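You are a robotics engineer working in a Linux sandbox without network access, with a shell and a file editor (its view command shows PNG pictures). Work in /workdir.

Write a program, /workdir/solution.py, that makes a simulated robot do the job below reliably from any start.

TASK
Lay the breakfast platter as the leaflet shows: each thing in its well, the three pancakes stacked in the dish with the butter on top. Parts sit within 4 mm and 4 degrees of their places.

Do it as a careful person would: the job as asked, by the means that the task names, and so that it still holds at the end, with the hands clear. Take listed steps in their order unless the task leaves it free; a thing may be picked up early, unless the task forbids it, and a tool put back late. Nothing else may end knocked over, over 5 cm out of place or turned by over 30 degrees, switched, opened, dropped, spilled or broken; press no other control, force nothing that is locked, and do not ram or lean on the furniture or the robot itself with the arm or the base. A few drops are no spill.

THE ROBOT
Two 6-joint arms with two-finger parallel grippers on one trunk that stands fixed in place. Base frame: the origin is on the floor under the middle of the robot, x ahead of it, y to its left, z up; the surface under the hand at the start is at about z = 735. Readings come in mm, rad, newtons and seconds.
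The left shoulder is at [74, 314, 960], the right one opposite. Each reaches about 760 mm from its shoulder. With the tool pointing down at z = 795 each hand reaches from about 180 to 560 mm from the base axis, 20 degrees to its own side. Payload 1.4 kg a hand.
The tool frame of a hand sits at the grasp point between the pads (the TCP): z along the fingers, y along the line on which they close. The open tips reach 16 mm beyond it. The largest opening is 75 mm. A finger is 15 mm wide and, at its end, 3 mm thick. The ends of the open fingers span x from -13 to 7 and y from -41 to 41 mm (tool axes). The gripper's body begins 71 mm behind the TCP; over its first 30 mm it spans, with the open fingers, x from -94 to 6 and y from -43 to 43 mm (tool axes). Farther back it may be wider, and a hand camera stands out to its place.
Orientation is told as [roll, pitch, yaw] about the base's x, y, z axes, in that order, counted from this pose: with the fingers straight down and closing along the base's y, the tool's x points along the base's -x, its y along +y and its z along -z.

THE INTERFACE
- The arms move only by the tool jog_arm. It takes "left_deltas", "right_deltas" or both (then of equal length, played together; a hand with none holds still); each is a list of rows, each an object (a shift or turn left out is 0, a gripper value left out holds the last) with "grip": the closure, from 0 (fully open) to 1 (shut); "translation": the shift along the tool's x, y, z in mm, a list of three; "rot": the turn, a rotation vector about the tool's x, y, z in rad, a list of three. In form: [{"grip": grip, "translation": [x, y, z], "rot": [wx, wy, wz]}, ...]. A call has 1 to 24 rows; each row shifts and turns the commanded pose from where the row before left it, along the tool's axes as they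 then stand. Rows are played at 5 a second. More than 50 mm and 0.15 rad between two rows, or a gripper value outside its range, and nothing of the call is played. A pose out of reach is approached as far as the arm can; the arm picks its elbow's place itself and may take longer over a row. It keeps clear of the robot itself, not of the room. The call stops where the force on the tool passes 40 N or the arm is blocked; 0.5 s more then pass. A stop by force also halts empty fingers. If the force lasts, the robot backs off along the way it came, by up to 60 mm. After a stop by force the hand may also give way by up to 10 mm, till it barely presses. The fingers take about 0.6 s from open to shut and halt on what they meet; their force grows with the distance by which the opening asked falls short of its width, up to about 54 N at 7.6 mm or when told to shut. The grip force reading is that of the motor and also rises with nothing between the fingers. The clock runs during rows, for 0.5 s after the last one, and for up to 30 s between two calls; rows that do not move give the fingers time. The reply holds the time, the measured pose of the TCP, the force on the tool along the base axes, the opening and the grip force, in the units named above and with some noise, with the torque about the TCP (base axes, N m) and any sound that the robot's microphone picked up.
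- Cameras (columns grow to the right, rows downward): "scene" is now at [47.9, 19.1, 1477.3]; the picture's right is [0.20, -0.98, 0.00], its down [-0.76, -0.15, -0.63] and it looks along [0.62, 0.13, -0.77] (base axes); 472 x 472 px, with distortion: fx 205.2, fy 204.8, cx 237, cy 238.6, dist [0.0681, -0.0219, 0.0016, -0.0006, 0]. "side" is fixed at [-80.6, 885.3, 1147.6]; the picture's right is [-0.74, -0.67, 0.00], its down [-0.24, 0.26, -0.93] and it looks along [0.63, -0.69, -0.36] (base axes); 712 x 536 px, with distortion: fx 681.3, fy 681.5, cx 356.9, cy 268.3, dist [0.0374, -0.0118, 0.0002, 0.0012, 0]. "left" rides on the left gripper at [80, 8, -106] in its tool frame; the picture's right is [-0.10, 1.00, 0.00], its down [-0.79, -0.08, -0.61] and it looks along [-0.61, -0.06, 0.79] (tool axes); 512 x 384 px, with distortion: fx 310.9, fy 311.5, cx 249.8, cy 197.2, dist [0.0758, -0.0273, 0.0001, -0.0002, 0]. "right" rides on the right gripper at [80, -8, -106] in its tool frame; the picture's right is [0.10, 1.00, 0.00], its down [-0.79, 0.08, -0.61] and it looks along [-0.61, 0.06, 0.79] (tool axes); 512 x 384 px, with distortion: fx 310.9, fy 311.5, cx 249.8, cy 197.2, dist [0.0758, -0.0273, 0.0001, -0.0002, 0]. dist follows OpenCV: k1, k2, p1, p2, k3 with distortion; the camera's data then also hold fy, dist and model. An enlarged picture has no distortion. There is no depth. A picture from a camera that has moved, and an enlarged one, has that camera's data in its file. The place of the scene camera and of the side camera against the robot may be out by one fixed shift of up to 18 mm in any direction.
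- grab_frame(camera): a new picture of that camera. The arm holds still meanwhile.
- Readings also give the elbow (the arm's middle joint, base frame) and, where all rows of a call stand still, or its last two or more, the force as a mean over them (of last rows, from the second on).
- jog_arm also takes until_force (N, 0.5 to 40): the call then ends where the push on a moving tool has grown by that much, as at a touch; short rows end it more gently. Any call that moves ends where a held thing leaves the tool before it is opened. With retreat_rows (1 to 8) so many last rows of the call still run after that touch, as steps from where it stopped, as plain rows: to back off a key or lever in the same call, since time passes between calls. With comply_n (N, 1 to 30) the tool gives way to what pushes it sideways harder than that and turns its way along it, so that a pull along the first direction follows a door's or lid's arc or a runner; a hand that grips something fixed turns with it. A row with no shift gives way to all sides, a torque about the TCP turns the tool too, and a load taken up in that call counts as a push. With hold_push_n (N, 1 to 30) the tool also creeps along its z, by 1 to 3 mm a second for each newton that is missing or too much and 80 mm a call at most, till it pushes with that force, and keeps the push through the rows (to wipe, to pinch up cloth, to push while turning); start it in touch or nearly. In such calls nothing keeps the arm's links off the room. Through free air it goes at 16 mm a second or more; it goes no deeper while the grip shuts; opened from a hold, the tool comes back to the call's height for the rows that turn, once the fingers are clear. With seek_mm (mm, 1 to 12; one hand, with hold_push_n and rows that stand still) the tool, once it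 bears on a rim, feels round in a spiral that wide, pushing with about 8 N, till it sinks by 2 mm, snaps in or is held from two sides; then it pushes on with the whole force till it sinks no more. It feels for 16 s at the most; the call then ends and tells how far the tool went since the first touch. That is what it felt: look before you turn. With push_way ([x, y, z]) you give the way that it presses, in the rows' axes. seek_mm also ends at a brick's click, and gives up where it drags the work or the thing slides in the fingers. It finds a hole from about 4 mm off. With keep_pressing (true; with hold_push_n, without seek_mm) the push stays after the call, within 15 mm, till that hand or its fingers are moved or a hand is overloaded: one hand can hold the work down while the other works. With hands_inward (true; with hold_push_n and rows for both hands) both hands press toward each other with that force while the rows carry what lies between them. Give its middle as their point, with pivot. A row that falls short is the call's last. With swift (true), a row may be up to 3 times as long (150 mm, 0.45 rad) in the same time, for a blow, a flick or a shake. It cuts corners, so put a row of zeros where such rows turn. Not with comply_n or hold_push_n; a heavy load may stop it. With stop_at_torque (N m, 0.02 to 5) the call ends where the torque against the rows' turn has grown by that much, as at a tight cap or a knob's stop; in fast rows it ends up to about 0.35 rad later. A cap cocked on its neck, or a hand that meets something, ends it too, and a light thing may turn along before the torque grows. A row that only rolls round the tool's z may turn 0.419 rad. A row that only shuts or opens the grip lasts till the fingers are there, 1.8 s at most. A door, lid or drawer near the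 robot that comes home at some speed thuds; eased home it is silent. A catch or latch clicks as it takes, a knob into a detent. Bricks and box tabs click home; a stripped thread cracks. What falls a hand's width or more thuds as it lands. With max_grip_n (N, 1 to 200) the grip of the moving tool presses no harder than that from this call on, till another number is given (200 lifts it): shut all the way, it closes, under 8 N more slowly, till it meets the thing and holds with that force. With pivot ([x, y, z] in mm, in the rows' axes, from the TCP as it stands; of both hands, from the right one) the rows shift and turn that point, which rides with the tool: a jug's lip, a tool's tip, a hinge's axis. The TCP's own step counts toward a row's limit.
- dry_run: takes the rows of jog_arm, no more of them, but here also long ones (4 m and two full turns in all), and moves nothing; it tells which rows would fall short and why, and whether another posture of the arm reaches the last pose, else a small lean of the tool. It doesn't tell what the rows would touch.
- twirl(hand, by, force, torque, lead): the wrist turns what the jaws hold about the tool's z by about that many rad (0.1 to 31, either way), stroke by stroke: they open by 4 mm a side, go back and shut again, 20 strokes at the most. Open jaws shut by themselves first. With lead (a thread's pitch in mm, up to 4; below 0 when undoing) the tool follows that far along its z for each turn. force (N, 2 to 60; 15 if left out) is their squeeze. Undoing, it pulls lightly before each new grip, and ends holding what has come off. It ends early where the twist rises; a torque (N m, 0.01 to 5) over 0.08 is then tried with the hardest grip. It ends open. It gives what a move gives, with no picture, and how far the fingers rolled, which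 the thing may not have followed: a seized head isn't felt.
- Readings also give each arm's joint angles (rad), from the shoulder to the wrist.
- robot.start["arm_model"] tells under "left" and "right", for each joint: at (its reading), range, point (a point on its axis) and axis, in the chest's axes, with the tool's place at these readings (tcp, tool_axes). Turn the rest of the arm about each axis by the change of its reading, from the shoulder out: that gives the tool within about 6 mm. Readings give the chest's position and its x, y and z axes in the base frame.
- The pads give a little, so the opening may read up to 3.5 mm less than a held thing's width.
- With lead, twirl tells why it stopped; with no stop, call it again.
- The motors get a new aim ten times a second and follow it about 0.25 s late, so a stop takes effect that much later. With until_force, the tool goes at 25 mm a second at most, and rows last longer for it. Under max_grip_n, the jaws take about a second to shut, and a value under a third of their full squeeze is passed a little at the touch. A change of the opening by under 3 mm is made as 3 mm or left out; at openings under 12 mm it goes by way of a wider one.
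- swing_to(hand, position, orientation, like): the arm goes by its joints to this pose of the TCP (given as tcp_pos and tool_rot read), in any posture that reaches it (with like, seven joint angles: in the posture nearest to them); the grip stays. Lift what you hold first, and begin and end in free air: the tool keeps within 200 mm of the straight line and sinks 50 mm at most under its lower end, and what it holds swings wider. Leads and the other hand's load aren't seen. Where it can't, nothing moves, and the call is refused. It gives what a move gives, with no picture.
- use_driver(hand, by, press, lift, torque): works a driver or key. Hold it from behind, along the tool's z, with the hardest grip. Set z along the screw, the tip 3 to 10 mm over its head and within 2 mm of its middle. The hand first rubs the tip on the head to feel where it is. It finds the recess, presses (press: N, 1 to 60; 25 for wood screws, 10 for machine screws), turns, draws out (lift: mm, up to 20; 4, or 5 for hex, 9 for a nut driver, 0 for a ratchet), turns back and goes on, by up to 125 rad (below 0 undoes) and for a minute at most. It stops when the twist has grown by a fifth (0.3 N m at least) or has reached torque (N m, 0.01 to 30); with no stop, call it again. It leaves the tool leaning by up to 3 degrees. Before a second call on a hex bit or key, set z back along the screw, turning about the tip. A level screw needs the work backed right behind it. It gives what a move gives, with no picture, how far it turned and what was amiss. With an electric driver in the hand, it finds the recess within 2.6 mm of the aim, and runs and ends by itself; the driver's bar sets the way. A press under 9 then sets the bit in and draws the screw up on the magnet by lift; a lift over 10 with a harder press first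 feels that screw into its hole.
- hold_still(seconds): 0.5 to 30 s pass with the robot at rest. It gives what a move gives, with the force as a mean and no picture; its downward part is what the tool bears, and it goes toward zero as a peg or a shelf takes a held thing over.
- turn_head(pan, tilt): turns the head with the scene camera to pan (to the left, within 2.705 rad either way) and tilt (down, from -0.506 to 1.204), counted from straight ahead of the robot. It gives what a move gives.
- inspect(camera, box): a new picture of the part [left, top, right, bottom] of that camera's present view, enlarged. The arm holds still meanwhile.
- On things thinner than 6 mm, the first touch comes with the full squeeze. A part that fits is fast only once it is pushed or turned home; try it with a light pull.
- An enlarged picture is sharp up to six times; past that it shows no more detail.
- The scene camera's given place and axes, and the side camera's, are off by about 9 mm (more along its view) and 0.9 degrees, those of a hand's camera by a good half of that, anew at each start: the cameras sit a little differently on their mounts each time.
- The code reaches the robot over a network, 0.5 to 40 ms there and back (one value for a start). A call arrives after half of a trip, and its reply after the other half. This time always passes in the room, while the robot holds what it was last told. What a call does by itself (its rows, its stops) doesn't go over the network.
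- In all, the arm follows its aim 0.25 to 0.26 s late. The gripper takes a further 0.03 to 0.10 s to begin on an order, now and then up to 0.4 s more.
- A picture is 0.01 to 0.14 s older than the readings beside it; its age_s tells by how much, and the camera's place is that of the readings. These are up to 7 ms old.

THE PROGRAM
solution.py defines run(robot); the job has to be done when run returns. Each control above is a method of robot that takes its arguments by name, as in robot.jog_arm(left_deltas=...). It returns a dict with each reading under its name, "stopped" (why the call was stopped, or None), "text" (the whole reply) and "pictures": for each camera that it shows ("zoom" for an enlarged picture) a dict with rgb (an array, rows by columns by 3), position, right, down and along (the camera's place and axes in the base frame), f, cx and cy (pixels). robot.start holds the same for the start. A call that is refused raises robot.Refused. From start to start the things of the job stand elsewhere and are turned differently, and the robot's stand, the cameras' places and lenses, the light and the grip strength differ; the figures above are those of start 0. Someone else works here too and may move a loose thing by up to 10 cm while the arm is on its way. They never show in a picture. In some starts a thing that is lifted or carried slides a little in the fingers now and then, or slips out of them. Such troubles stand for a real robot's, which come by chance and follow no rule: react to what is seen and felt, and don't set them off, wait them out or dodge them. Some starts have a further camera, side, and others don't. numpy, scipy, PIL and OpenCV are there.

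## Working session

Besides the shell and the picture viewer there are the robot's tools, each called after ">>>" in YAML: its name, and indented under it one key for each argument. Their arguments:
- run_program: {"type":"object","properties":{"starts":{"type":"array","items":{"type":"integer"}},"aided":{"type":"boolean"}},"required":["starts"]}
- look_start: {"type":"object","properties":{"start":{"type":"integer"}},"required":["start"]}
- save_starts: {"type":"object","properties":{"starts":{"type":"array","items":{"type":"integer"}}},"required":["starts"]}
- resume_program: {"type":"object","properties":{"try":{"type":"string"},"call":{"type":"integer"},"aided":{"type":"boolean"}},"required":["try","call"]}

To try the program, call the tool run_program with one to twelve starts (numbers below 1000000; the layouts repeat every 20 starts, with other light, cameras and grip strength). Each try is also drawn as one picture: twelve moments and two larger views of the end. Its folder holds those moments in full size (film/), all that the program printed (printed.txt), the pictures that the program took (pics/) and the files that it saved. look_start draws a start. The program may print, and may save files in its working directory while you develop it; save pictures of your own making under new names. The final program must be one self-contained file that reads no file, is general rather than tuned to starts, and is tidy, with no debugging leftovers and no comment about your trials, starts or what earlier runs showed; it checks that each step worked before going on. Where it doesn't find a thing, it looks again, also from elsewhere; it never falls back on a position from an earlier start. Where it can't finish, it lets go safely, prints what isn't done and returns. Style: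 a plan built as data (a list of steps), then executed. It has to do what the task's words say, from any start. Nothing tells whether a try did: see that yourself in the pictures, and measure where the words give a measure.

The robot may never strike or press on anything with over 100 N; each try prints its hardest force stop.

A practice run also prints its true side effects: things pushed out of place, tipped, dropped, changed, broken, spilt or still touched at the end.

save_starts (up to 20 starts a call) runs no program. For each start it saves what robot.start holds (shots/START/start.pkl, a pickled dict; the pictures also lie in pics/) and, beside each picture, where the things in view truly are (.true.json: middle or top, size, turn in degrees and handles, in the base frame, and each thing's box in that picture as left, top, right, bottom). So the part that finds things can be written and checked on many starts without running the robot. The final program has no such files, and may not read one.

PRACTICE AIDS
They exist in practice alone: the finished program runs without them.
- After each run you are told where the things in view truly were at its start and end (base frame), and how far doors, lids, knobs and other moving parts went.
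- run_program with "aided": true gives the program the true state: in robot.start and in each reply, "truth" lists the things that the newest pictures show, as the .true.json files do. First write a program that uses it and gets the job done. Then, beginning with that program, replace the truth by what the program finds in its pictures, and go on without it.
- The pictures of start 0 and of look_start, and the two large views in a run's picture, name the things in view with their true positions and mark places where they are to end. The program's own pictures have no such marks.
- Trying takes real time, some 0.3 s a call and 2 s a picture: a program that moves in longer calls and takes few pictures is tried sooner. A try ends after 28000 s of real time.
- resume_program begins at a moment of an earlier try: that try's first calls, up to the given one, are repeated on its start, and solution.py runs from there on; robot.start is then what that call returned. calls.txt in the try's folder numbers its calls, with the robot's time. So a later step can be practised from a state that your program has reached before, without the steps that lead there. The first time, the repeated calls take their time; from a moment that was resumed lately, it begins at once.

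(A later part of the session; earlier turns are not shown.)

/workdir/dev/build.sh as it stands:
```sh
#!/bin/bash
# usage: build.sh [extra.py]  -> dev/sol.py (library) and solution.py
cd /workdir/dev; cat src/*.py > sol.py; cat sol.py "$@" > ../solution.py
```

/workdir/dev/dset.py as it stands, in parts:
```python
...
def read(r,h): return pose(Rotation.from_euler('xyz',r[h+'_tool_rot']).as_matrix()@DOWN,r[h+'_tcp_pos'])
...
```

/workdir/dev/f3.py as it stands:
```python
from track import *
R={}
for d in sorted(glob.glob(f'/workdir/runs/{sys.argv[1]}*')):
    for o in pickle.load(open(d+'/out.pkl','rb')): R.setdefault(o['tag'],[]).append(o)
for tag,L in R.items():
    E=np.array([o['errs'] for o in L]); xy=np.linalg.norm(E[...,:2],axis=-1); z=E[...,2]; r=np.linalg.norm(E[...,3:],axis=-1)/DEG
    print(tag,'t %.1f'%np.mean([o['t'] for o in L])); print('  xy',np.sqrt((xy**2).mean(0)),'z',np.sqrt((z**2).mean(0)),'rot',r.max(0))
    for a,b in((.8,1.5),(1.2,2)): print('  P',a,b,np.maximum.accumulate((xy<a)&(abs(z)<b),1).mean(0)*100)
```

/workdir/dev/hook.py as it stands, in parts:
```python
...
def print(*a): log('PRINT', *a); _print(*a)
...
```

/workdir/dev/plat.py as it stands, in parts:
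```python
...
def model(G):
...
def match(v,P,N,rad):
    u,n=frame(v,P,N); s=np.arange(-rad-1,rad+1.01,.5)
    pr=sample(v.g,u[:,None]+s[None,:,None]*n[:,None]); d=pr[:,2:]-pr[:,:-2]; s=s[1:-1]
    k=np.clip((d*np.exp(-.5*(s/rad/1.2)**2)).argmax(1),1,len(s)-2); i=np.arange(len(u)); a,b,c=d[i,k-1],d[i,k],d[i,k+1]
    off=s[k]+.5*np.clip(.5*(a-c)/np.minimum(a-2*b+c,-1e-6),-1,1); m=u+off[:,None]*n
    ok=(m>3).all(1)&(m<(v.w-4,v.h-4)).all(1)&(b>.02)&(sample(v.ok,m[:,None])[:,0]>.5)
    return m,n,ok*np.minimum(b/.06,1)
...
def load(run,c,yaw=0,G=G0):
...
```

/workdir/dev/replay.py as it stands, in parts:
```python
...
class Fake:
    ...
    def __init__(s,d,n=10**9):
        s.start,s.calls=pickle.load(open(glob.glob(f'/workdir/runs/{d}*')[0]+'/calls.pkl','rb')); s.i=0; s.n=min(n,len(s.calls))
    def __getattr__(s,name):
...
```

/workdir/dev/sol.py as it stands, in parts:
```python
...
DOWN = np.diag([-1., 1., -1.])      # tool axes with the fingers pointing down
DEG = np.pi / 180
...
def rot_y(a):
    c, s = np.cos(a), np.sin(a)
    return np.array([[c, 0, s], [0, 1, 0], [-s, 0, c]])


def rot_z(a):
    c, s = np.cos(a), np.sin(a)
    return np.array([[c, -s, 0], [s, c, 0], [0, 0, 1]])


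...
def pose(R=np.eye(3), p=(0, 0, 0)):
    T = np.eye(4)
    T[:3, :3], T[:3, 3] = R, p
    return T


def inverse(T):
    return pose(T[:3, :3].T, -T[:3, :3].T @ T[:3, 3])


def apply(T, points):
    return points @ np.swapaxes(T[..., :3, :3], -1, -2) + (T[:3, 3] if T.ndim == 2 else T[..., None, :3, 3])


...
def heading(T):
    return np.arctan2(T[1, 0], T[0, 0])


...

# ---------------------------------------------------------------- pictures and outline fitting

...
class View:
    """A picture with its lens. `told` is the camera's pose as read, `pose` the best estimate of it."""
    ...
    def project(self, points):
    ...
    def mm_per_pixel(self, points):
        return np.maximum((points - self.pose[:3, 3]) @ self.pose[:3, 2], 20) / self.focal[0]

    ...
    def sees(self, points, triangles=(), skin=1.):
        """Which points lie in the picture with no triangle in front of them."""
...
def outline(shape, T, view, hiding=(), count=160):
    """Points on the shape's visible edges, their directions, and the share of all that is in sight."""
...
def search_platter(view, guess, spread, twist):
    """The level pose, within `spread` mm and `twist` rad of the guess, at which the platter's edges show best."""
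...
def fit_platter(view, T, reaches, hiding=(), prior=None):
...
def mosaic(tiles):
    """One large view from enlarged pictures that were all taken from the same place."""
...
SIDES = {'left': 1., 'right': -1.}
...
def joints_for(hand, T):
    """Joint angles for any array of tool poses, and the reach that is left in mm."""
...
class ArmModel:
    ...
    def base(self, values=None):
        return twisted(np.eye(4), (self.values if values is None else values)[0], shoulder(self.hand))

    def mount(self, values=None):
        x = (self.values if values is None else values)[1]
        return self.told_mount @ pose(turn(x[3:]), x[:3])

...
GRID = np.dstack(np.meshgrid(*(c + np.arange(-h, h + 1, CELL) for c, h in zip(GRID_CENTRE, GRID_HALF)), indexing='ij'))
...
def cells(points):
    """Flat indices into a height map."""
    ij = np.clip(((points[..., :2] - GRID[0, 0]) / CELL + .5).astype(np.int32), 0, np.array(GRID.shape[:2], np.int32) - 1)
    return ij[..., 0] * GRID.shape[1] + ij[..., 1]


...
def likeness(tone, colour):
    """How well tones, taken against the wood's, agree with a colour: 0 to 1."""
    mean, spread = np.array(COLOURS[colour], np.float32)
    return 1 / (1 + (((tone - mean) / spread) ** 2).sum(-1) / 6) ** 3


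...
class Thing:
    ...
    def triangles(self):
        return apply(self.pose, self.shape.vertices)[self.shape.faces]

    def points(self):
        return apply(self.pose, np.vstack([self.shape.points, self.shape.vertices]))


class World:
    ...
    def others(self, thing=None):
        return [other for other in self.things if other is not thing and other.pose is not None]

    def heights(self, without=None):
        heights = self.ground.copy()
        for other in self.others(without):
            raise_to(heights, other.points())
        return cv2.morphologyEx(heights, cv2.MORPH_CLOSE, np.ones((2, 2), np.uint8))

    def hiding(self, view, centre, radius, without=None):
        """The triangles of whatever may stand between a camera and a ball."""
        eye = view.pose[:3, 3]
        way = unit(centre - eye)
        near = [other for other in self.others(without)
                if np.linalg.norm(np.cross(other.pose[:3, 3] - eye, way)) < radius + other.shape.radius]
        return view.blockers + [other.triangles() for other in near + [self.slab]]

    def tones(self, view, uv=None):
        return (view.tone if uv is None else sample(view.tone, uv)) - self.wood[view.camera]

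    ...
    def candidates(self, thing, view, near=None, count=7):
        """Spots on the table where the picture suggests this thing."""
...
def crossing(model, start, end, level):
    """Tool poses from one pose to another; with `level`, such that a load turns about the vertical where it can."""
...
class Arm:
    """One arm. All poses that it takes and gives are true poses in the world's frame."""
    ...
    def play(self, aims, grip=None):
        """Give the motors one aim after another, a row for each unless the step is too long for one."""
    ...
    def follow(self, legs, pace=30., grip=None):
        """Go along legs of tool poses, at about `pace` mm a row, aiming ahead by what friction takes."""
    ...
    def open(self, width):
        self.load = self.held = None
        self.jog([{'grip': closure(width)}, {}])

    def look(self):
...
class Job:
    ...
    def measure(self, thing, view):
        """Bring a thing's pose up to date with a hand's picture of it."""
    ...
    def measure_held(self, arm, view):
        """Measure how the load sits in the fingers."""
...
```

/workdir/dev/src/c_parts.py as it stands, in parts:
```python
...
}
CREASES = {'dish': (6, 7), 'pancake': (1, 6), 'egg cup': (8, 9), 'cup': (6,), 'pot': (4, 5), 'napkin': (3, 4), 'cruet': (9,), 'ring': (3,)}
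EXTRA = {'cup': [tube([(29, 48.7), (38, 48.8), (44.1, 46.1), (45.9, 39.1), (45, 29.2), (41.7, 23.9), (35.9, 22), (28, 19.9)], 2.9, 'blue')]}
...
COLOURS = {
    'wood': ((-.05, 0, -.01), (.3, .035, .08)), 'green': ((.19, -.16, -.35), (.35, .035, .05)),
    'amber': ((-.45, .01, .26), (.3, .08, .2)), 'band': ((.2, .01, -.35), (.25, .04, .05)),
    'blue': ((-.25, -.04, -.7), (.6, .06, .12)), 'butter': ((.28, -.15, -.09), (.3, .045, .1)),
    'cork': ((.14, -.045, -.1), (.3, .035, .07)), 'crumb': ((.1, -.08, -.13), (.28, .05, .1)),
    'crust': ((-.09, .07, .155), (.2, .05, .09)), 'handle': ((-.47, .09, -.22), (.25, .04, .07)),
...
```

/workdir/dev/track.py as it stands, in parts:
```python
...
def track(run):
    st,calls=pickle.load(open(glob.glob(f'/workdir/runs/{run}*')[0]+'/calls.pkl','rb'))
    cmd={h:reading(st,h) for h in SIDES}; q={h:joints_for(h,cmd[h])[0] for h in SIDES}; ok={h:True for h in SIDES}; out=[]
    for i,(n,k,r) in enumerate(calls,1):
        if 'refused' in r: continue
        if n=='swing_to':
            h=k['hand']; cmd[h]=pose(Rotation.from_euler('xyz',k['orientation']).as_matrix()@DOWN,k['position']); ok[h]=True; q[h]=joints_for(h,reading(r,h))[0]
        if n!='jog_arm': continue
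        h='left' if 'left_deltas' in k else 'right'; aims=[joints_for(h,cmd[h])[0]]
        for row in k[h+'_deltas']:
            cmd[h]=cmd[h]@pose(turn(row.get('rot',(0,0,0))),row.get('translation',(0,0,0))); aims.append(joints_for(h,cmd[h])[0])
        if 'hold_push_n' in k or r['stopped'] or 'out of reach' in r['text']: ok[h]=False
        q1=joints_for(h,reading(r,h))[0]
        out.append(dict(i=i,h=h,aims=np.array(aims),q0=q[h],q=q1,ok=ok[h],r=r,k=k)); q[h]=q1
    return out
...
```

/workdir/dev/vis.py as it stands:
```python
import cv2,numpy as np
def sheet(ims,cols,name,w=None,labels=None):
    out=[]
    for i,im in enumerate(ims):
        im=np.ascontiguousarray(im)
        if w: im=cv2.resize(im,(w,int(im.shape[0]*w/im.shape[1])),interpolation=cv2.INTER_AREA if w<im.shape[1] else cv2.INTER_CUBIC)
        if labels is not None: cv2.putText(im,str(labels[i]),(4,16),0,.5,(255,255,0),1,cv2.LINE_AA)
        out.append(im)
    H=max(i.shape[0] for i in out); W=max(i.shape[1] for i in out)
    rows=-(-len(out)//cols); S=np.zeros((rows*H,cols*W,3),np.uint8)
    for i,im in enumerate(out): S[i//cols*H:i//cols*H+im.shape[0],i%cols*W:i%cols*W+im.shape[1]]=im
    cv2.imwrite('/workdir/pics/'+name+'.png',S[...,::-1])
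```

>>> run_program:
  starts: [1,2]

```text
start 1: the program ran to its end; ended at 554 s after 387 calls; force stops 0; side effects: none; picture: runs/015_start1/film.png
truly, at the start (base frame, mm): breakfast platter middle [415.0, 25.0, 742.0], turned -90.0 degrees; blue pancake dish middle [497.0, 385.0, 756.0], turned -48.0 degrees; mini pancake middle [347.0, 433.0, 755.0], turned -93.0 degrees; mini pancake middle [336.0, 341.0, 755.0], turned -23.0 degrees; mini pancake middle [261.0, 487.0, 754.0], turned -85.0 degrees; butter cube middle [246.0, 271.0, 750.0], turned 105.0 degrees; white egg cup middle [431.0, 250.0, 762.0], turned 62.0 degrees; boiled egg middle [340.0, 221.0, 763.0], turned 46.0 degrees; blue coffee cup middle [515.0, -236.0, 772.0], turned -122.0 degrees; corked syrup cruet middle [390.0, -387.0, 788.0], turned 31.0 degrees; white jam pot middle [547.0, -414.0, 763.0], turned -60.0 degrees; jam pot lid middle [322.0, -392.0, 756.0], turned 85.0 degrees; rolled red napkin middle [341.0, -206.0, 759.0], turned -92.0 degrees; dessert fork middle [339.0, -266.0, 751.0], turned -90.0 degrees; egg spoon middle [337.0, -322.0, 751.0], turned -94.0 degrees; green prep board middle [400.0, -296.0, 739.0], turned -92.0 degrees
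truly, at the end (base frame, mm): breakfast platter middle [415.0, 25.0, 742.0], turned -90.0 degrees; blue pancake dish middle [497.0, 385.0, 756.0], turned -48.0 degrees; mini pancake middle [347.0, 433.0, 755.0], turned -93.0 degrees; mini pancake middle [336.0, 341.0, 755.0], turned -23.0 degrees; mini pancake middle [261.0, 487.0, 754.0], turned -85.0 degrees; butter cube middle [246.0, 271.0, 750.0], turned 105.0 degrees; white egg cup middle [431.0, 250.0, 762.0], turned 62.0 degrees; boiled egg middle [340.0, 221.0, 763.0], turned 46.0 degrees; blue coffee cup middle [515.0, -236.0, 772.0], turned -122.0 degrees; corked syrup cruet middle [390.0, -387.0, 788.0], turned 31.0 degrees; white jam pot middle [547.0, -414.0, 763.0], turned -60.0 degrees; jam pot lid middle [322.0, -392.0, 756.0], turned 85.0 degrees; rolled red napkin middle [341.0, -206.0, 759.0], turned -92.0 degrees; dessert fork middle [339.0, -266.0, 751.0], turned -90.0 degrees; egg spoon middle [337.0, -322.0, 751.0], turned -94.0 degrees; green prep board middle [381.0, 357.0, 746.0], turned -93.0 degrees

start 2: the program ran to its end; ended at 553 s after 387 calls; force stops 0; side effects: none; picture: runs/015_start2/film.png
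truly, at the start (base frame, mm): breakfast platter middle [413.0, 66.0, 742.0], turned -90.0 degrees; blue pancake dish middle [489.0, 510.0, 756.0], turned 67.0 degrees; mini pancake middle [357.0, 477.0, 755.0], turned -90.0 degrees; mini pancake middle [350.0, 385.0, 755.0], turned -20.0 degrees; mini pancake middle [261.0, 503.0, 755.0], turned 27.0 degrees; butter cube middle [270.0, 368.0, 750.0], turned -80.0 degrees; white egg cup middle [458.0, 344.0, 762.0], turned -178.0 degrees; boiled egg middle [580.0, 197.0, 755.0], turned -79.0 degrees; blue coffee cup middle [511.0, -196.0, 772.0], turned 175.0 degrees; corked syrup cruet middle [469.0, -281.0, 788.0], turned -21.0 degrees; white jam pot middle [542.0, -358.0, 763.0], turned 86.0 degrees; jam pot lid middle [304.0, -361.0, 756.0], turned -66.0 degrees; rolled red napkin middle [297.0, -175.0, 759.0], turned -94.0 degrees; dessert fork middle [327.0, -227.0, 751.0], turned -88.0 degrees; egg spoon middle [327.0, -283.0, 751.0], turned -92.0 degrees; green prep board middle [395.0, 403.0, 746.0], turned -90.0 degrees
truly, at the end (base frame, mm): breakfast platter middle [413.0, 66.0, 742.0], turned -90.0 degrees; blue pancake dish middle [489.0, 510.0, 756.0], turned 67.0 degrees; mini pancake middle [357.0, 477.0, 755.0], turned -90.0 degrees; mini pancake middle [350.0, 385.0, 755.0], turned -20.0 degrees; mini pancake middle [261.0, 503.0, 755.0], turned 27.0 degrees; butter cube middle [270.0, 368.0, 750.0], turned -80.0 degrees; white egg cup middle [458.0, 344.0, 762.0], turned -178.0 degrees; boiled egg middle [580.0, 197.0, 755.0], turned -79.0 degrees; blue coffee cup middle [511.0, -196.0, 772.0], turned 175.0 degrees; corked syrup cruet middle [469.0, -281.0, 788.0], turned -21.0 degrees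; white jam pot middle [542.0, -358.0, 763.0], turned 86.0 degrees; jam pot lid middle [304.0, -361.0, 756.0], turned -66.0 degrees; rolled red napkin middle [297.0, -175.0, 759.0], turned -94.0 degrees; dessert fork middle [327.0, -227.0, 751.0], turned -88.0 degrees; egg spoon middle [327.0, -283.0, 751.0], turned -92.0 degrees; green prep board middle [395.0, 403.0, 746.0], turned -90.0 degrees
```

```bash
cd /workdir/dev && python f3.py 015
```

```text
dither t 19.2
  xy [2.2 3.  2.4 2.  1.7] z [3.1 3.7 1.5 1.4 2.5] rot [0.6 1.1 0.8 0.6 1. ]
  P 0.8 1.5 [ 0.  0. 10. 20. 25.]
  P 1.2 2 [ 0.  5. 25. 50. 60.]
joint t 7.2
  xy [2.3 1.7 1.4 1.5 1.3 1.  1.  1.  0.9 0.9 0.6] z [3.1 1.6 2.3 2.4 2.  1.8 1.5 1.2 1.1 1.  1.2] rot [1.2 0.7 0.6 0.7 0.6 0.5 0.5 0.4 0.5 0.6 0.6]
  P 0.8 1.5 [ 0. 10. 20. 25. 35. 40. 50. 70. 75. 80. 85.]
  P 1.2 2 [  0.  20.  35.  35.  50.  60.  70.  90.  95.  95. 100.]
wrist t 7.2
  xy [2.1 1.8 1.5 1.  0.8 0.8 0.7 0.8 0.9 1.  1. ] z [3.1 1.7 1.3 1.3 1.2 1.2 1.2 1.1 1.1 1.1 1.1] rot [0.7 0.9 0.7 0.7 0.8 0.8 0.9 0.8 0.8 0.9 1. ]
  P 0.8 1.5 [ 5. 20. 30. 45. 70. 75. 85. 85. 90. 90. 90.]
  P 1.2 2 [10. 40. 55. 85. 95. 95. 95. 95. 95. 95. 95.]
cart t 7.3
  xy [2.1 1.3 1.1 1.2 1.5 1.5 1.8 1.7 1.5 1.4 1.4] z [2.9 1.3 2.2 2.8 3.2 3.3 3.1 2.8 2.4 2.  1.9] rot [1.1 1.  0.9 0.7 0.7 0.8 0.7 0.7 0.8 0.7 0.9]
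  P 0.8 1.5 [ 5. 30. 45. 45. 45. 45. 50. 50. 55. 55. 55.]
  P 1.2 2 [10. 50. 75. 75. 75. 80. 80. 85. 85. 95. 95.]
```

```bash
cd /workdir && cat > dev/snap.py <<'E'

# ---- dev snapshots
import zlib
SNAPS = []
_vinit = View.__init__
def _vi(s, p, c): _vinit(s, p, c); s.idx = len(CALLS)
View.__init__ = _vi
import io
class _P(pickle.Pickler):
    def persistent_id(s, o):
        if isinstance(o, Spy): return ('robot',)
        if isinstance(o, View): return ('view', id(o), o.idx, o.camera, o.pose, o.slack, o.blockers)
        if isinstance(o, type) and o.__name__ in ('Job', 'Arm', 'ArmModel', 'World', 'Thing', 'Step', 'Move', 'Fit'): return ('class', o.__name__)
def _wrap(cls, name):
    f = getattr(cls, name)
    def g(s, *a, **k):
        b = io.BytesIO(); _P(b).dump((s, a, k)); SNAPS.append((len(CALLS), name, zlib.compress(b.getvalue(), 1)))
        return f(s, *a, **k)
    setattr(cls, name, g)
for _n in ('measure', 'measure_held', 'spot', 'anchor', 'pick', 'put', 'review', 'inspect'):
    if hasattr(Job, _n): _wrap(Job, _n)
_run2 = run
def run(robot):
    try: _run2(robot)
    finally:
        if not REPLAY: pickle.dump(SNAPS, open('snaps.pkl', 'wb'))
E
cat > dev/load.py <<'E'
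"""state(run, call, name) -> (job, args) as they were when that method was entered"""
import sys,pickle,glob,zlib,io,cv2,numpy as np,functools
sys.path.insert(0,'/workdir/dev')
import sol
from sol import *
import vis
np.set_printoptions(precision=2,suppress=True,linewidth=220)
def rundir(run): return glob.glob(f'/workdir/runs/{run}*' if '_' not in run else f'/workdir/runs/{run.replace("_","_start")}')[0]
@functools.lru_cache(4)
def data(run): d=rundir(run); return pickle.load(open(d+'/calls.pkl','rb')),pickle.load(open(d+'/snaps.pkl','rb'))
def pic(run,i):
    p=list(data(run)[0][1][i-1][2]['pictures'].values())[0]; return dict(p,rgb=cv2.imdecode(p['rgb'],1))
@functools.lru_cache(30)
def rawview(run,i,cam):
    if cam=='scene' : return mosaic([View(pic(run,j),'scene') for j in range(i-5,i+1)])
    return View(pic(run,i),cam)
def unpack(run,blob):
    import copy; seen={}
    class U(pickle.Unpickler):
        def persistent_load(s,p):
            if p[0]=='robot': return None
            if p[0]=='class': return getattr(sol,p[1])
            if p[1] not in seen:
                v=copy.copy(rawview(run,p[2],p[3])); v.idx=p[2]; v.pose,v.slack,v.blockers=p[4:7]; seen[p[1]]=v
            return seen[p[1]]
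    s,a,k=U(io.BytesIO(zlib.decompress(blob))).load(); return s,a
def state(run,call,name,nth=0): return unpack(run,[b for i,n,b in data(run)[1] if i==call and n==name][nth])
def states(run,name): return [(i,functools.partial(unpack,run,b)) for i,n,b in data(run)[1] if n==name]
def crop(view,items,centre=None,half=70,size=320,hiding=()):
    """enlarged crop with outlines: items = [(shape,T,colour)]"""
    c=items[0][1][:3,3] if centre is None else centre
    uv=view.project(c); r=half/view.mm_per_pixel(c); k=size/(2*r)
    im=cv2.warpAffine(np.ascontiguousarray(view.rgb).astype(np.uint8),np.array([[k,0,size/2-k*uv[0]],[0,k,size/2-k*uv[1]]]),(size,size),flags=cv2.INTER_CUBIC)
    for shape,T,col in items:
        pts=outline(shape,T,view,hiding or view.blockers,120)[0]
        for p in (view.project(pts)-uv)*k+size/2: cv2.circle(im,(int(p[0]*4),int(p[1]*4)),4,col,-1,cv2.LINE_AA,2)
    return im
def fmt(a):
    if isinstance(a,Thing): return a.kind
    if isinstance(a,Fit): return 'p%s z%s g%.2f m%s s%s c%.2f'%(a.pose[:3,3].round(1),a.pose[:3,2],a.grade,np.array(a.match),np.array(a.sight),a.closeness)
    if isinstance(a,(float,np.floating)): return '%.2f'%a
    if isinstance(a,tuple): return ' '.join(map(fmt,a))
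    return str(a)
def verbose(): sol.log=lambda *a: print(*map(fmt,a))
E
cat > dev/resnap.py <<'E'
import sys,pickle,types,glob
from replay import *
d=glob.glob(f'/workdir/runs/{sys.argv[1]}*')[0]
S=types.ModuleType('S'); sys.modules['S']=S; exec(compile(open(d+'/solution.py').read()+open('/workdir/dev/snap.py').read(),'S','exec'),S.__dict__); S.REPLAY=True
try: S.run(Fake(sys.argv[1],int(sys.argv[2])))
except Stop: pass
pickle.dump(S.SNAPS,open(d+'/snaps.pkl','wb')); print(len(S.SNAPS),S.LINES[-1])
E
cd dev && time OMP_NUM_THREADS=1 python resnap.py 012 690 | tail -1 | cut -c1-200; ls -la ../runs/012_start1/snaps.pkl
```

```text
263 [689] spot spoon [ 584.9 -551.4  742.9] 0.08
-rw-r--r-- 1 agent agent 37149382 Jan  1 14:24 ../runs/012_start1/snaps.pkl
real	4m42.332s
user	4m40.798s
sys	0m0.837s
```

```bash
cd /workdir/dev && cut -c1-150 ../runs/012_start1/log.txt | grep -v '^left_\|^right_' | awk -F'[][]' '$2>=604 && $2<=690' | head -16; cat > v1.py <<'E'
from load import *
run='012'; ims=[];lab=[]
for i,n in ((91,'measure'),(107,'measure'),(304,'measure'),(332,'measure'),(352,'measure'),(371,'measure'),(398,'measure'),(401,'measure'),(439,'measure'),(521,'measure'),(540,'measure'),(580,'measure'),(361,'measure_held'),(551,'measure_held'),(573,'measure_held'),(532,'measure_held')):
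    job,a=state(run,i,n)
    if n=='measure': thing,view=a; T0=thing.pose; job.measure(thing,view)
    else: arm,view=a; thing=arm.load; T0=thing.pose; job.measure_held(arm,view)
    ims.append(crop(view,[(thing.shape,T0,(255,255,0)),(thing.shape,thing.pose,(0,255,0))],half=thing.shape.radius+18)); lab.append(f'{i} {thing.kind}')
vis.sheet(ims,4,'a',labels=lab)
E
python v1.py
```

```text
[604] held spoon p[ 454.1 -193.9  779.8] z[-0.01 -0.    1.  ] g0.72 m0.98 s0.61 [1.6 0.7 0.3] [-0.1 -0.7  0.5]
[607] put [-0.3  0.3  0.8] [ 1.  -0.3  0.5]
[608] opened [-0.4 -0.9 -0.8]
[611] measure spoon p[ 456.4 -194.1  750. ] z[-0.01 -0.01  1.  ] g0.82 m0.99 s1.00
[611] error spoon [  88.4 -143.5   -2.9] 1.58
[613] measure spoon p[ 459.1 -194.3  750.8] z[-0.01 -0.01  1.  ] g0.84 m0.99,0.99 s1.00,1.00
[617] pick spoon right 3.36 True tilt 28.82 miss [0.4 0.9 1. ] opening 19.40 29.10
[618] PRINT spoon: the spoon cannot be put down as it is held
[627] spot spoon [ 677.  -640.2  743.5] 0.20
[630] anchor [ 0.3 -1.3  0.1] [ 0. -0.  0.] 0.84 0.12
[630] spot spoon [ 295.5 -142.6  717.4] 0.20
[632] spot spoon [ 420.8 -155.2  752.3] 0.22
[634] anchor [ 2.5 -1.   0.5] [-0.  -0.  -0.1] 0.85 0.32
[634] spot spoon [ 449.2 -204.4  751. ] 0.19
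[636] spot spoon [ 383.3 -195.1  750.8] 0.38
[638] spot spoon [ 586.6 -541.4  742.9] 0.10
```

View /workdir/pics/a.png

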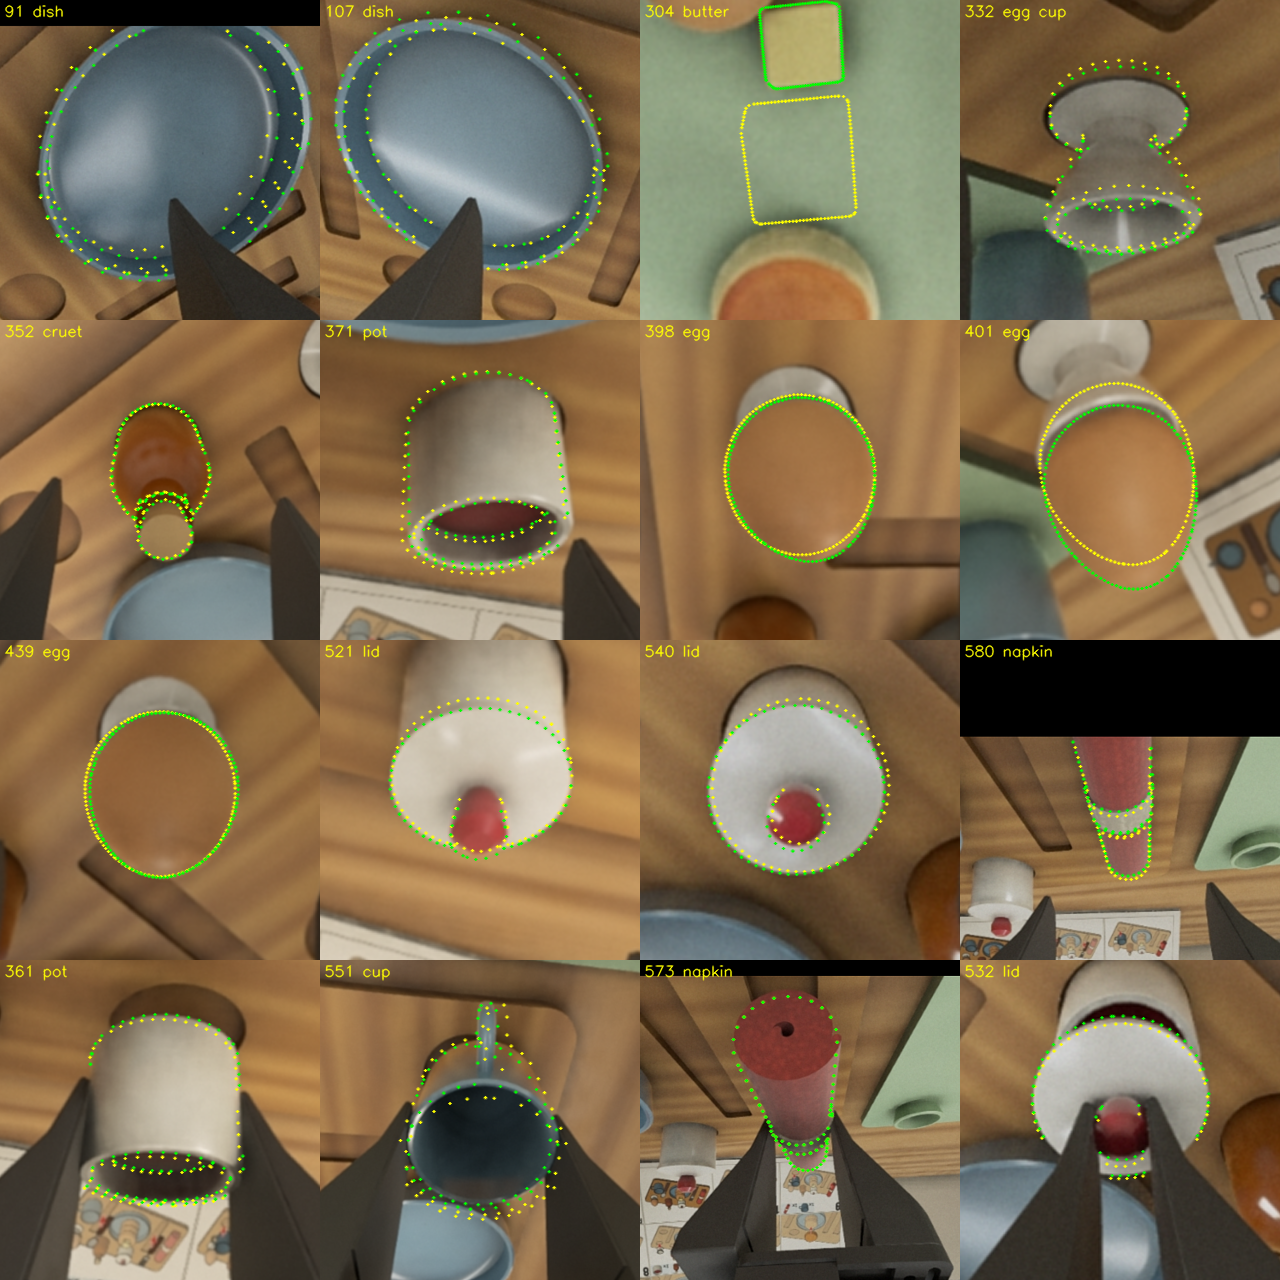

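```bash
cd /workdir/dev && cat > v2.py <<'E'
from load import *
run='012'; ims=[];lab=[]
for i,n in ((75,'measure'),(93,'measure'),(107,'measure'),(81,'measure_held'),(551,'measure_held'),(561,'measure')):
    job,a=state(run,i,n)
    if n=='measure': thing,view=a; T0=thing.pose; job.measure(thing,view)
    else: arm,view=a; thing=arm.load; T0=thing.pose; job.measure_held(arm,view)
    ims.append(crop(view,[(thing.shape,thing.pose,(0,255,0))],half=thing.shape.radius+8,size=480)); lab.append(f'{i} {thing.kind}')
vis.sheet(ims,3,'a',labels=lab)
for i,f in states(run,'anchor')[::3]:
    job,(arm,view)=f(); w=job.world
    P=apply(w.platter, np.insert(np.mgrid[-100:101:4., -165:166:4.].reshape(2, -1).T, 2, 0, axis=1))
    P=P[np.abs(w.heights().reshape(-1)[cells(P)]-750)<.1]
    P=P[view.sees(P,view.blockers+[t.triangles() for t in w.others()])]
    G=np.insert(GRID[::3,::3].reshape(-1,2),2,743,axis=1); G=G[np.abs(w.heights().reshape(-1)[cells(G)]-743)<.1]; G=G[view.sees(G,view.blockers)]
    print(i,view.camera,len(P),np.median(w.tones(view,view.project(P)),0) if len(P) else '', len(G),np.median(w.tones(view,view.project(G)),0) if len(G)>30 else '',view.rgb.mean((0,1)).round())
E
python v2.py
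```

```text
81 left 543 [ 0.    0.   -0.02] 8  [103.  93.  77.]
99 left 420 [ 0.07 -0.01  0.01] 59 [ 0.41 -0.12 -0.41] [106.  97.  80.]
285 left 615 [ 0.07 -0.02  0.03] 399 [ 0.39 -0.13 -0.42] [105.  97.  77.]
322 left 406 [ 0.05 -0.02  0.04] 760 [ 0.4  -0.14 -0.41] [123. 107.  83.]
352 right 1065 [ 0.05  0.   -0.  ] 0  [125. 100.  72.]
376 left 832 [ 0.09 -0.02  0.01] 1487 [ 0.18 -0.07 -0.38] [105.  99.  78.]
398 right 1100 [-0.04  0.01 -0.04] 32 [-0.32  0.01 -0.2 ] [119.  94.  67.]
411 right 688 [-0.03  0.01 -0.04] 52 [ 0.05 -0.14 -0.37] [120.  95.  66.]
425 right 854 [ 0.03  0.01 -0.02] 303 [ 0.22 -0.14 -0.37] [128. 106.  78.]
443 right 367 [-0.04 -0.03  0.05] 703 [ 0.21 -0.15 -0.38] [126. 107.  82.]
460 right 741 [ 0.    0.01 -0.03] 54 [ 0.15 -0.14 -0.38] [122. 100.  74.]
472 right 632 [-0.02  0.01 -0.04] 32 [ 0.1  -0.14 -0.38] [114.  94.  70.]
486 right 1192 [-0.03  0.01 -0.04] 0  [120.  95.  68.]
503 right 281 [-0.02 -0.02  0.05] 743 [ 0.23 -0.15 -0.38] [128. 111.  85.]
526 left 1439 [ 0.03 -0.   -0.01] 27  [105.  87.  64.]
551 right 463 [-0.04  0.   -0.01] 34 [ 0.1  -0.14 -0.36] [108.  90.  67.]
580 left 674 [-0.01 -0.    0.01] 434 [ 0.45 -0.11 -0.42] [119. 107.  88.]
611 right 374 [ 0.03 -0.    0.01] 617 [ 0.31 -0.15 -0.38] [127. 116.  86.]
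634 right 1403 [-0.03  0.01 -0.04] 439 [ 0.27 -0.15 -0.38] [121. 103.  79.]
640 right 99 [-0.19  0.02 -0.06] 927 [ 0.23 -0.14 -0.38] [101.  94.  73.]
647 right 0  716 [ 0.35 -0.14 -0.39] [112.  99.  75.]
655 right 215 [-0.13  0.01 -0.03] 244 [ 0.22 -0.14 -0.38] [97. 83. 63.]
663 left 104 [-0.05  0.01 -0.02] 944 [ 0.33 -0.13 -0.41] [98. 92. 74.]
669 left 0  290 [ 0.38 -0.13 -0.4 ] [113. 100.  78.]
685 right 1422 [ 0.    0.01 -0.04] 422 [ 0.31 -0.15 -0.38] [125. 107.  82.]
```

View /workdir/pics/a.png

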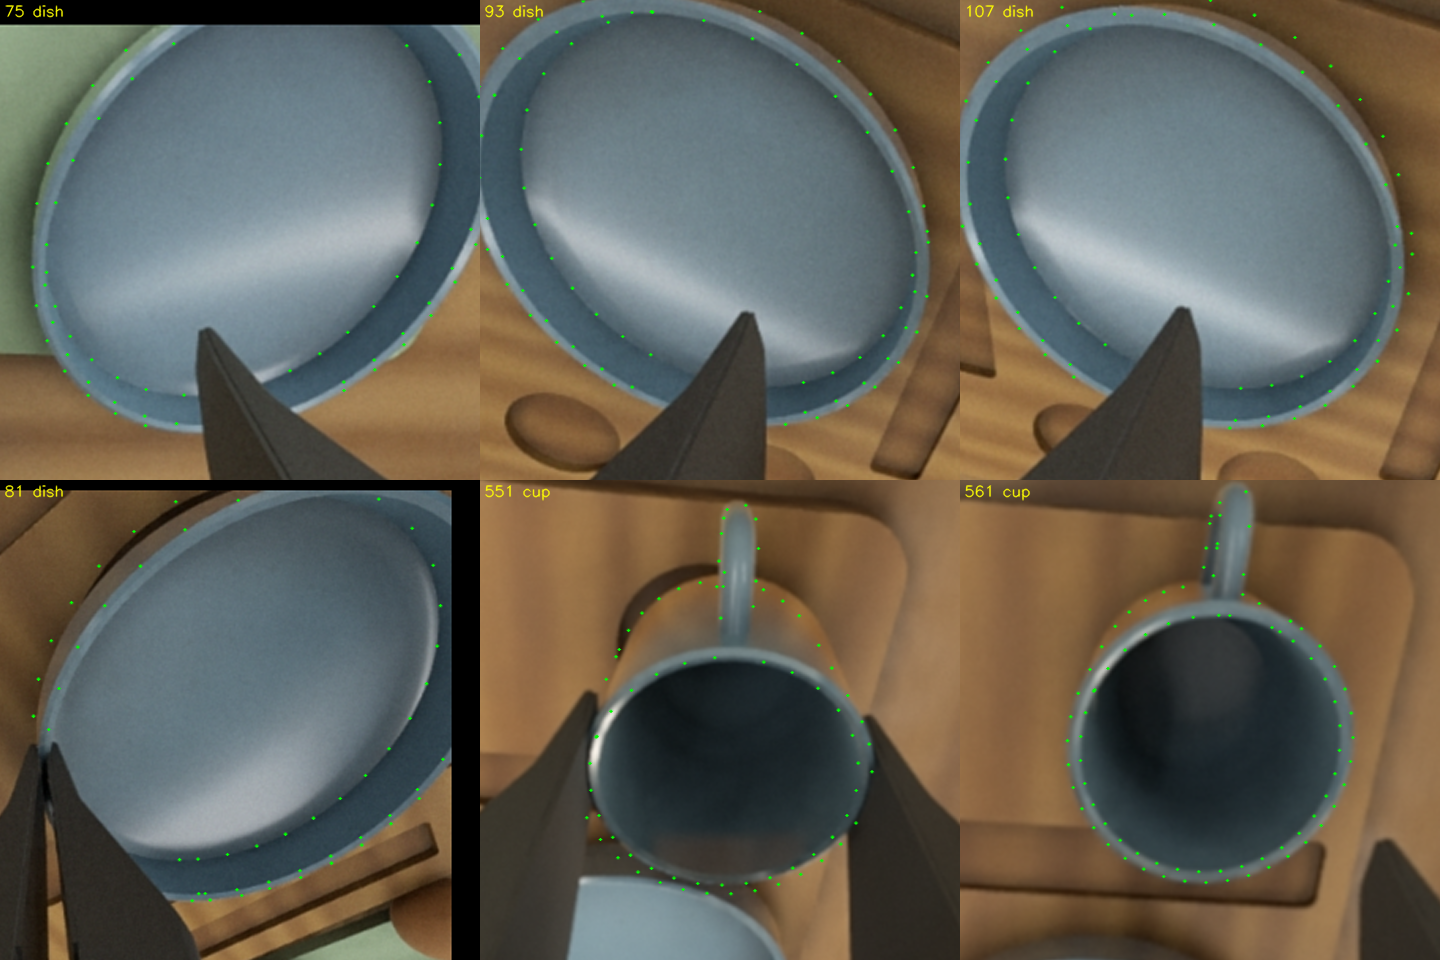

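```bash
cd /workdir/dev && cat > v3.py <<'E'
from load import *
run='012'; ims=[];lab=[]
print([i for i,f in states(run,'spot')][14:24])
for i in (627,634,636,640):
    job,(thing,view)=state(run,i,'spot'); w=job.world
    c=np.array([450,-200,750.])
    print(i,w.candidates(thing,view).round()[:,:2].tolist())
    im=crop(view,[],c,110,400); ims.append(im); lab.append(i)
print(w.boards[1][:3,3],heading(w.boards[1])/DEG,w.platter[:3,3])
vis.sheet(ims,4,'a',labels=lab)
E
python v3.py
```

```text
[595, 627, 630, 632, 634, 636, 638, 640, 642, 644]
627 [[436.0, -200.0], [320.0, 232.0], [292.0, -148.0], [580.0, -556.0], [400.0, -152.0], [244.0, 236.0], [236.0, 124.0]]
634 [[388.0, -196.0], [432.0, 32.0], [248.0, 48.0], [408.0, -152.0], [516.0, 68.0], [516.0, -12.0], [328.0, -48.0]]
636 [[440.0, -208.0], [520.0, -4.0], [596.0, -24.0], [432.0, 44.0], [520.0, -88.0], [564.0, -16.0], [564.0, -132.0]]
640 [[428.0, -196.0], [192.0, -76.0], [196.0, -108.0], [192.0, -156.0], [404.0, -160.0], [236.0, -120.0], [236.0, -148.0]]
[ 378. -282.  743.] -2.0 [396.45  37.3  750.  ]
```

View /workdir/pics/a.png

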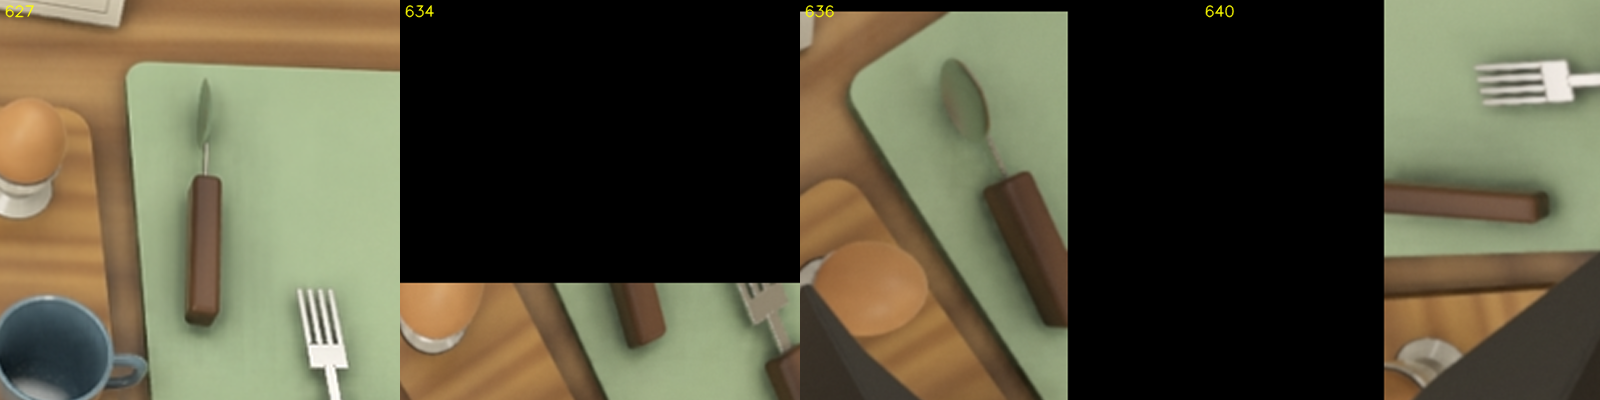

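```bash
cd /workdir && cat > dev/exp8.py <<'E'


import pickle
def run(robot):
    OUT = []; rng = np.random.default_rng(1)
    arms = {h: Arm(robot, h) for h in SIDES}
    for h, a in arms.items():
        a.follow([crossing(a.model, a.tool, pose(rot_z(.9 * SIDES[h]) @ DOWN, (220, 540 * SIDES[h], 980)), False)])
    h = 'left'; a = arms[h]
    a.follow([crossing(a.model, a.tool, pose(rot_z(-.4) @ rot_y(-.45) @ DOWN, (420, 60, 885)), False)])
    view = a.look(); view.blockers = []
    P = fit_platter(view, search_platter(view, pose(p=(415, 25, 750)), 80, 9 * DEG), (8, 6, 5, 4, 3, 2, 1.5, 1, .7)).pose
    q0 = a.q.copy(); seq = [1, 2, 3, 2, 1, 0, -.7, -1.2, -1.7, -2.2, -3, -2, -1, 0, .7, 1.2, 1.7, 2.2, 3]
    for j, amp in ((0, .006), (4, .013), (3, .013)):
        for s in seq:
            aim = q0.copy(); aim[j] += s * amp; a.play([aim])
            view = a.look(); view.blockers = []
            fit = fit_platter(view, P, (5, 4, 3, 2, 1.5, 1, .7))
            OUT.append(dict(j=j, q=a.q, aim=a.aim, cam=P @ inverse(fit.pose) @ view.pose, mount=a.model.mount(), base=a.model.base(), match=fit.match[0]))
    pickle.dump(OUT, open('out.pkl', 'wb'))
E
bash dev/build.sh exp8.py; cat > dev/f4.py <<'E'
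from track import *
O=pickle.load(open(glob.glob(f'/workdir/runs/{sys.argv[1]}*')[0]+'/out.pkl','rb'))
for j in (0,4,3):
    L=[o for o in O if o['j']==j]
    qt=np.array([joints_for('left',inverse(o['base'])@o['cam']@inverse(o['mount']))[0] for o in L]); q=np.array([o['q'] for o in L]); aim=np.array([o['aim'] for o in L])
    print('joint',j,'match',min(o['match'] for o in L)); print(' q    ',(q[:,j]-q[:,j].mean())*1e3); print(' drive',(aim-q)[:,j]*1e3); e=(qt-q)[:,j]; print(' true-q',(e-e.mean())*1e3)
E
```

```text
(no output)
```

>>> run_program:
  starts: [1]

```text
start 1: the program ran to its end; ended at 56 s after 118 calls; force stops 0; side effects: none; picture: runs/016_start1/film.png
truly, at the start (base frame, mm): breakfast platter middle [415.0, 25.0, 742.0], turned -90.0 degrees; blue pancake dish middle [497.0, 385.0, 756.0], turned -48.0 degrees; mini pancake middle [347.0, 433.0, 755.0], turned -93.0 degrees; mini pancake middle [336.0, 341.0, 755.0], turned -23.0 degrees; mini pancake middle [261.0, 487.0, 754.0], turned -85.0 degrees; butter cube middle [246.0, 271.0, 750.0], turned 105.0 degrees; white egg cup middle [431.0, 250.0, 762.0], turned 62.0 degrees; boiled egg middle [340.0, 221.0, 763.0], turned 46.0 degrees; blue coffee cup middle [515.0, -236.0, 772.0], turned -122.0 degrees; corked syrup cruet middle [390.0, -387.0, 788.0], turned 31.0 degrees; white jam pot middle [547.0, -414.0, 763.0], turned -60.0 degrees; jam pot lid middle [322.0, -392.0, 756.0], turned 85.0 degrees; rolled red napkin middle [341.0, -206.0, 759.0], turned -92.0 degrees; dessert fork middle [339.0, -266.0, 751.0], turned -90.0 degrees; egg spoon middle [337.0, -322.0, 751.0], turned -94.0 degrees; green prep board middle [400.0, -296.0, 739.0],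 turned -92.0 degrees
truly, at the end (base frame, mm): breakfast platter middle [415.0, 25.0, 742.0], turned -90.0 degrees; blue pancake dish middle [497.0, 385.0, 756.0], turned -48.0 degrees; mini pancake middle [347.0, 433.0, 755.0], turned -93.0 degrees; mini pancake middle [336.0, 341.0, 755.0], turned -23.0 degrees; mini pancake middle [261.0, 487.0, 754.0], turned -85.0 degrees; butter cube middle [246.0, 271.0, 750.0], turned 105.0 degrees; white egg cup middle [431.0, 250.0, 762.0], turned 62.0 degrees; boiled egg middle [340.0, 221.0, 763.0], turned 46.0 degrees; blue coffee cup middle [515.0, -236.0, 772.0], turned -122.0 degrees; corked syrup cruet middle [390.0, -387.0, 788.0], turned 31.0 degrees; white jam pot middle [547.0, -414.0, 763.0], turned -60.0 degrees; jam pot lid middle [322.0, -392.0, 756.0], turned 85.0 degrees; rolled red napkin middle [341.0, -206.0, 759.0], turned -92.0 degrees; dessert fork middle [339.0, -266.0, 751.0], turned -90.0 degrees; egg spoon middle [337.0, -322.0, 751.0], turned -94.0 degrees; leaflet middle [730.0, 8.0, 868.0], turned -101.0 degrees
```

```bash
cd /workdir/dev && python f4.py 016
```

```text
joint 0 match 0.9772453
 q     [  0.6   6.2  10.2   9.5   5.5   4.1   3.7  -0.5  -1.   -5.9 -11.7 -11.   -8.2  -6.   -5.9  -3.1  -0.6   4.6   9.6]
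 drive [  3.9   4.3   6.2   1.   -1.1  -5.7  -9.5  -8.3 -10.8  -8.9  -7.8  -2.5   0.6   4.4   8.5   8.7   9.2   7.    6.8]
 true-q [-2.1 -2.9 -3.3 -1.8  2.5  3.6  3.6  3.9  3.8  4.8  4.   2.3  0.  -2.2 -2.1 -3.  -2.6 -3.9 -4.5]
joint 4 match 0.98339874
 q     [ -1.3  10.2  20.3  22.4  20.4  18.6   5.7  -4.1  -8.5 -13.6 -28.1 -27.9 -26.1 -16.5  -5.   -5.9   4.8  17.1  17.7]
 drive [ 13.   14.6  17.5   2.3  -8.6 -19.8 -16.1 -12.7 -14.8 -16.3 -12.2   0.7  11.9  15.3  12.9  20.3  16.1  10.2  20.1]
 true-q [-1.7 -4.1 -3.4 -0.7  1.6  2.6  3.8  5.2  2.7  5.1  6.3  1.7 -0.5 -4.2 -2.2 -0.7 -4.2 -3.1 -3.9]
joint 3 match 0.97668606
 q     [  0.6   4.5  16.5  19.4  20.2  15.6   6.2  -1.1  -7.1 -13.1 -21.3 -27.8 -24.7 -17.8  -8.3   1.4   8.5   8.6  19.9]
 drive [ 12.5  21.6  22.6   6.7  -7.1 -15.5 -15.2 -14.4 -14.9 -15.4 -17.6   1.9  11.8  17.9  17.5  14.3  13.7  20.1  19.2]
 true-q [-1.3 -0.1 -1.6  1.1  0.3  0.9  1.5  4.  -1.3  2.2  1.4  1.7 -1.4 -1.3 -1.7 -5.8  1.5  1.  -1. ]
```

```bash
cd /workdir/dev && python - <<'E'
p='src/c_parts.py'; s=open(p).read()
s=s.replace("CREASES = {'dish': (6, 7), 'pancake': (1, 6), 'egg cup': (8, 9), 'cup': (6,), 'pot': (4, 5),","CREASES = {'dish': (4, 6, 7), 'pancake': (1, 6), 'egg cup': (8, 9), 'cup': (4, 6), 'pot': (3, 4, 5),")
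open(p,'w').write(s)
E
bash build.sh; cat > v4.py <<'E'
from load import *
run='012'; R={}
for i,f in states(run,'measure')+states(run,'measure_held'):
    job,(thing,view)=f()
    if isinstance(thing,Arm): thing=thing.load
    if i==304: continue
    w=job.world; sh=thing.shape; T=thing.pose
    pts,col=apply(T,sh.points[:1500]),sh.colours[sh.point_face[:1500]]
    seen=view.sees(pts,w.hiding(view,T[:3,3],sh.radius,thing)+[thing.triangles()])
    tone=w.tones(view,view.project(pts))
    for c in set(col):
        m=seen&(col==c)
        if m.sum()>10: R.setdefault((c,thing.kind),[]).append((*np.median(tone[m],0),likeness(tone[m],c).mean()))
for (c,k),L in sorted(R.items()):
    L=np.array(L); print('%-7s %-8s'%(c,k),len(L),'mean',L.mean(0),'sd',L.std(0),'min like %.2f'%L[:,3].min(),COLOURS[c])
E
python v4.py
```

```text
amber   cruet    3 mean [-0.36 -0.05  0.27  0.36] sd [0.13 0.01 0.19 0.06] min like 0.28 ((-0.45, 0.01, 0.26), (0.3, 0.08, 0.2))
band    napkin   4 mean [ 0.12  0.03 -0.4   0.3 ] sd [0.2  0.01 0.01 0.14] min like 0.07 ((0.2, 0.01, -0.35), (0.25, 0.04, 0.05))
blue    cup      3 mean [-0.6  -0.04 -0.7   0.4 ] sd [0.03 0.02 0.03 0.05] min like 0.34 ((-0.25, -0.04, -0.7), (0.6, 0.06, 0.12))
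blue    dish     6 mean [ 0.04 -0.   -0.69  0.57] sd [0.07 0.   0.01 0.03] min like 0.55 ((-0.25, -0.04, -0.7), (0.6, 0.06, 0.12))
butter  butter   5 mean [ 0.17 -0.12 -0.05  0.42] sd [0.1  0.07 0.02 0.22] min like 0.03 ((0.28, -0.15, -0.09), (0.3, 0.045, 0.1))
cork    cruet    3 mean [-0.08 -0.03 -0.03  0.42] sd [0.14 0.01 0.05 0.16] min like 0.23 ((0.14, -0.045, -0.1), (0.3, 0.035, 0.07))
crumb   pancake  18 mean [ 0.24 -0.07 -0.22  0.34] sd [0.09 0.02 0.05 0.13] min like 0.12 ((0.1, -0.08, -0.13), (0.28, 0.05, 0.1))
crust   pancake  18 mean [-0.05  0.06  0.23  0.44] sd [0.08 0.01 0.07 0.11] min like 0.25 ((-0.09, 0.07, 0.155), (0.2, 0.05, 0.09))
handle  spoon    4 mean [-0.49  0.05 -0.19  0.26] sd [0.14 0.02 0.02 0.07] min like 0.16 ((-0.47, 0.09, -0.22), (0.25, 0.04, 0.07))
jam     pot      3 mean [-0.74  0.29 -0.23  0.36] sd [0.02 0.15 0.08 0.25] min like 0.08 ((-0.85, 0.6, -0.11), (0.35, 0.22, 0.13))
red     lid      6 mean [-0.1   0.34 -0.26  0.16] sd [0.16 0.07 0.06 0.06] min like 0.10 ((-0.39, 0.45, -0.07), (0.25, 0.12, 0.1))
red     napkin   4 mean [-0.14  0.29 -0.26  0.23] sd [0.11 0.06 0.06 0.13] min like 0.11 ((-0.39, 0.45, -0.07), (0.25, 0.12, 0.1))
shell   egg      26 mean [-0.03  0.02  0.01  0.59] sd [0.1  0.01 0.01 0.12] min like 0.29 ((0, 0.015, 0.015), (0.28, 0.03, 0.08))
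steel   spoon    4 mean [ 0.15  0.02 -0.4   0.54] sd [0.05 0.   0.02 0.04] min like 0.49 ((0.2, 0.02, -0.455), (0.45, 0.035, 0.07))
white   egg cup  3 mean [ 0.23  0.03 -0.44  0.57] sd [0.15 0.   0.02 0.06] min like 0.49 ((0.28, 0.02, -0.45), (0.3, 0.035, 0.06))
white   lid      6 mean [ 0.49  0.04 -0.49  0.47] sd [0.05 0.01 0.03 0.12] min like 0.32 ((0.28, 0.02, -0.45), (0.3, 0.035, 0.06))
white   pot      3 mean [ 0.16  0.02 -0.4   0.44] sd [0.1  0.01 0.02 0.05] min like 0.38 ((0.28, 0.02, -0.45), (0.3, 0.035, 0.06))
```

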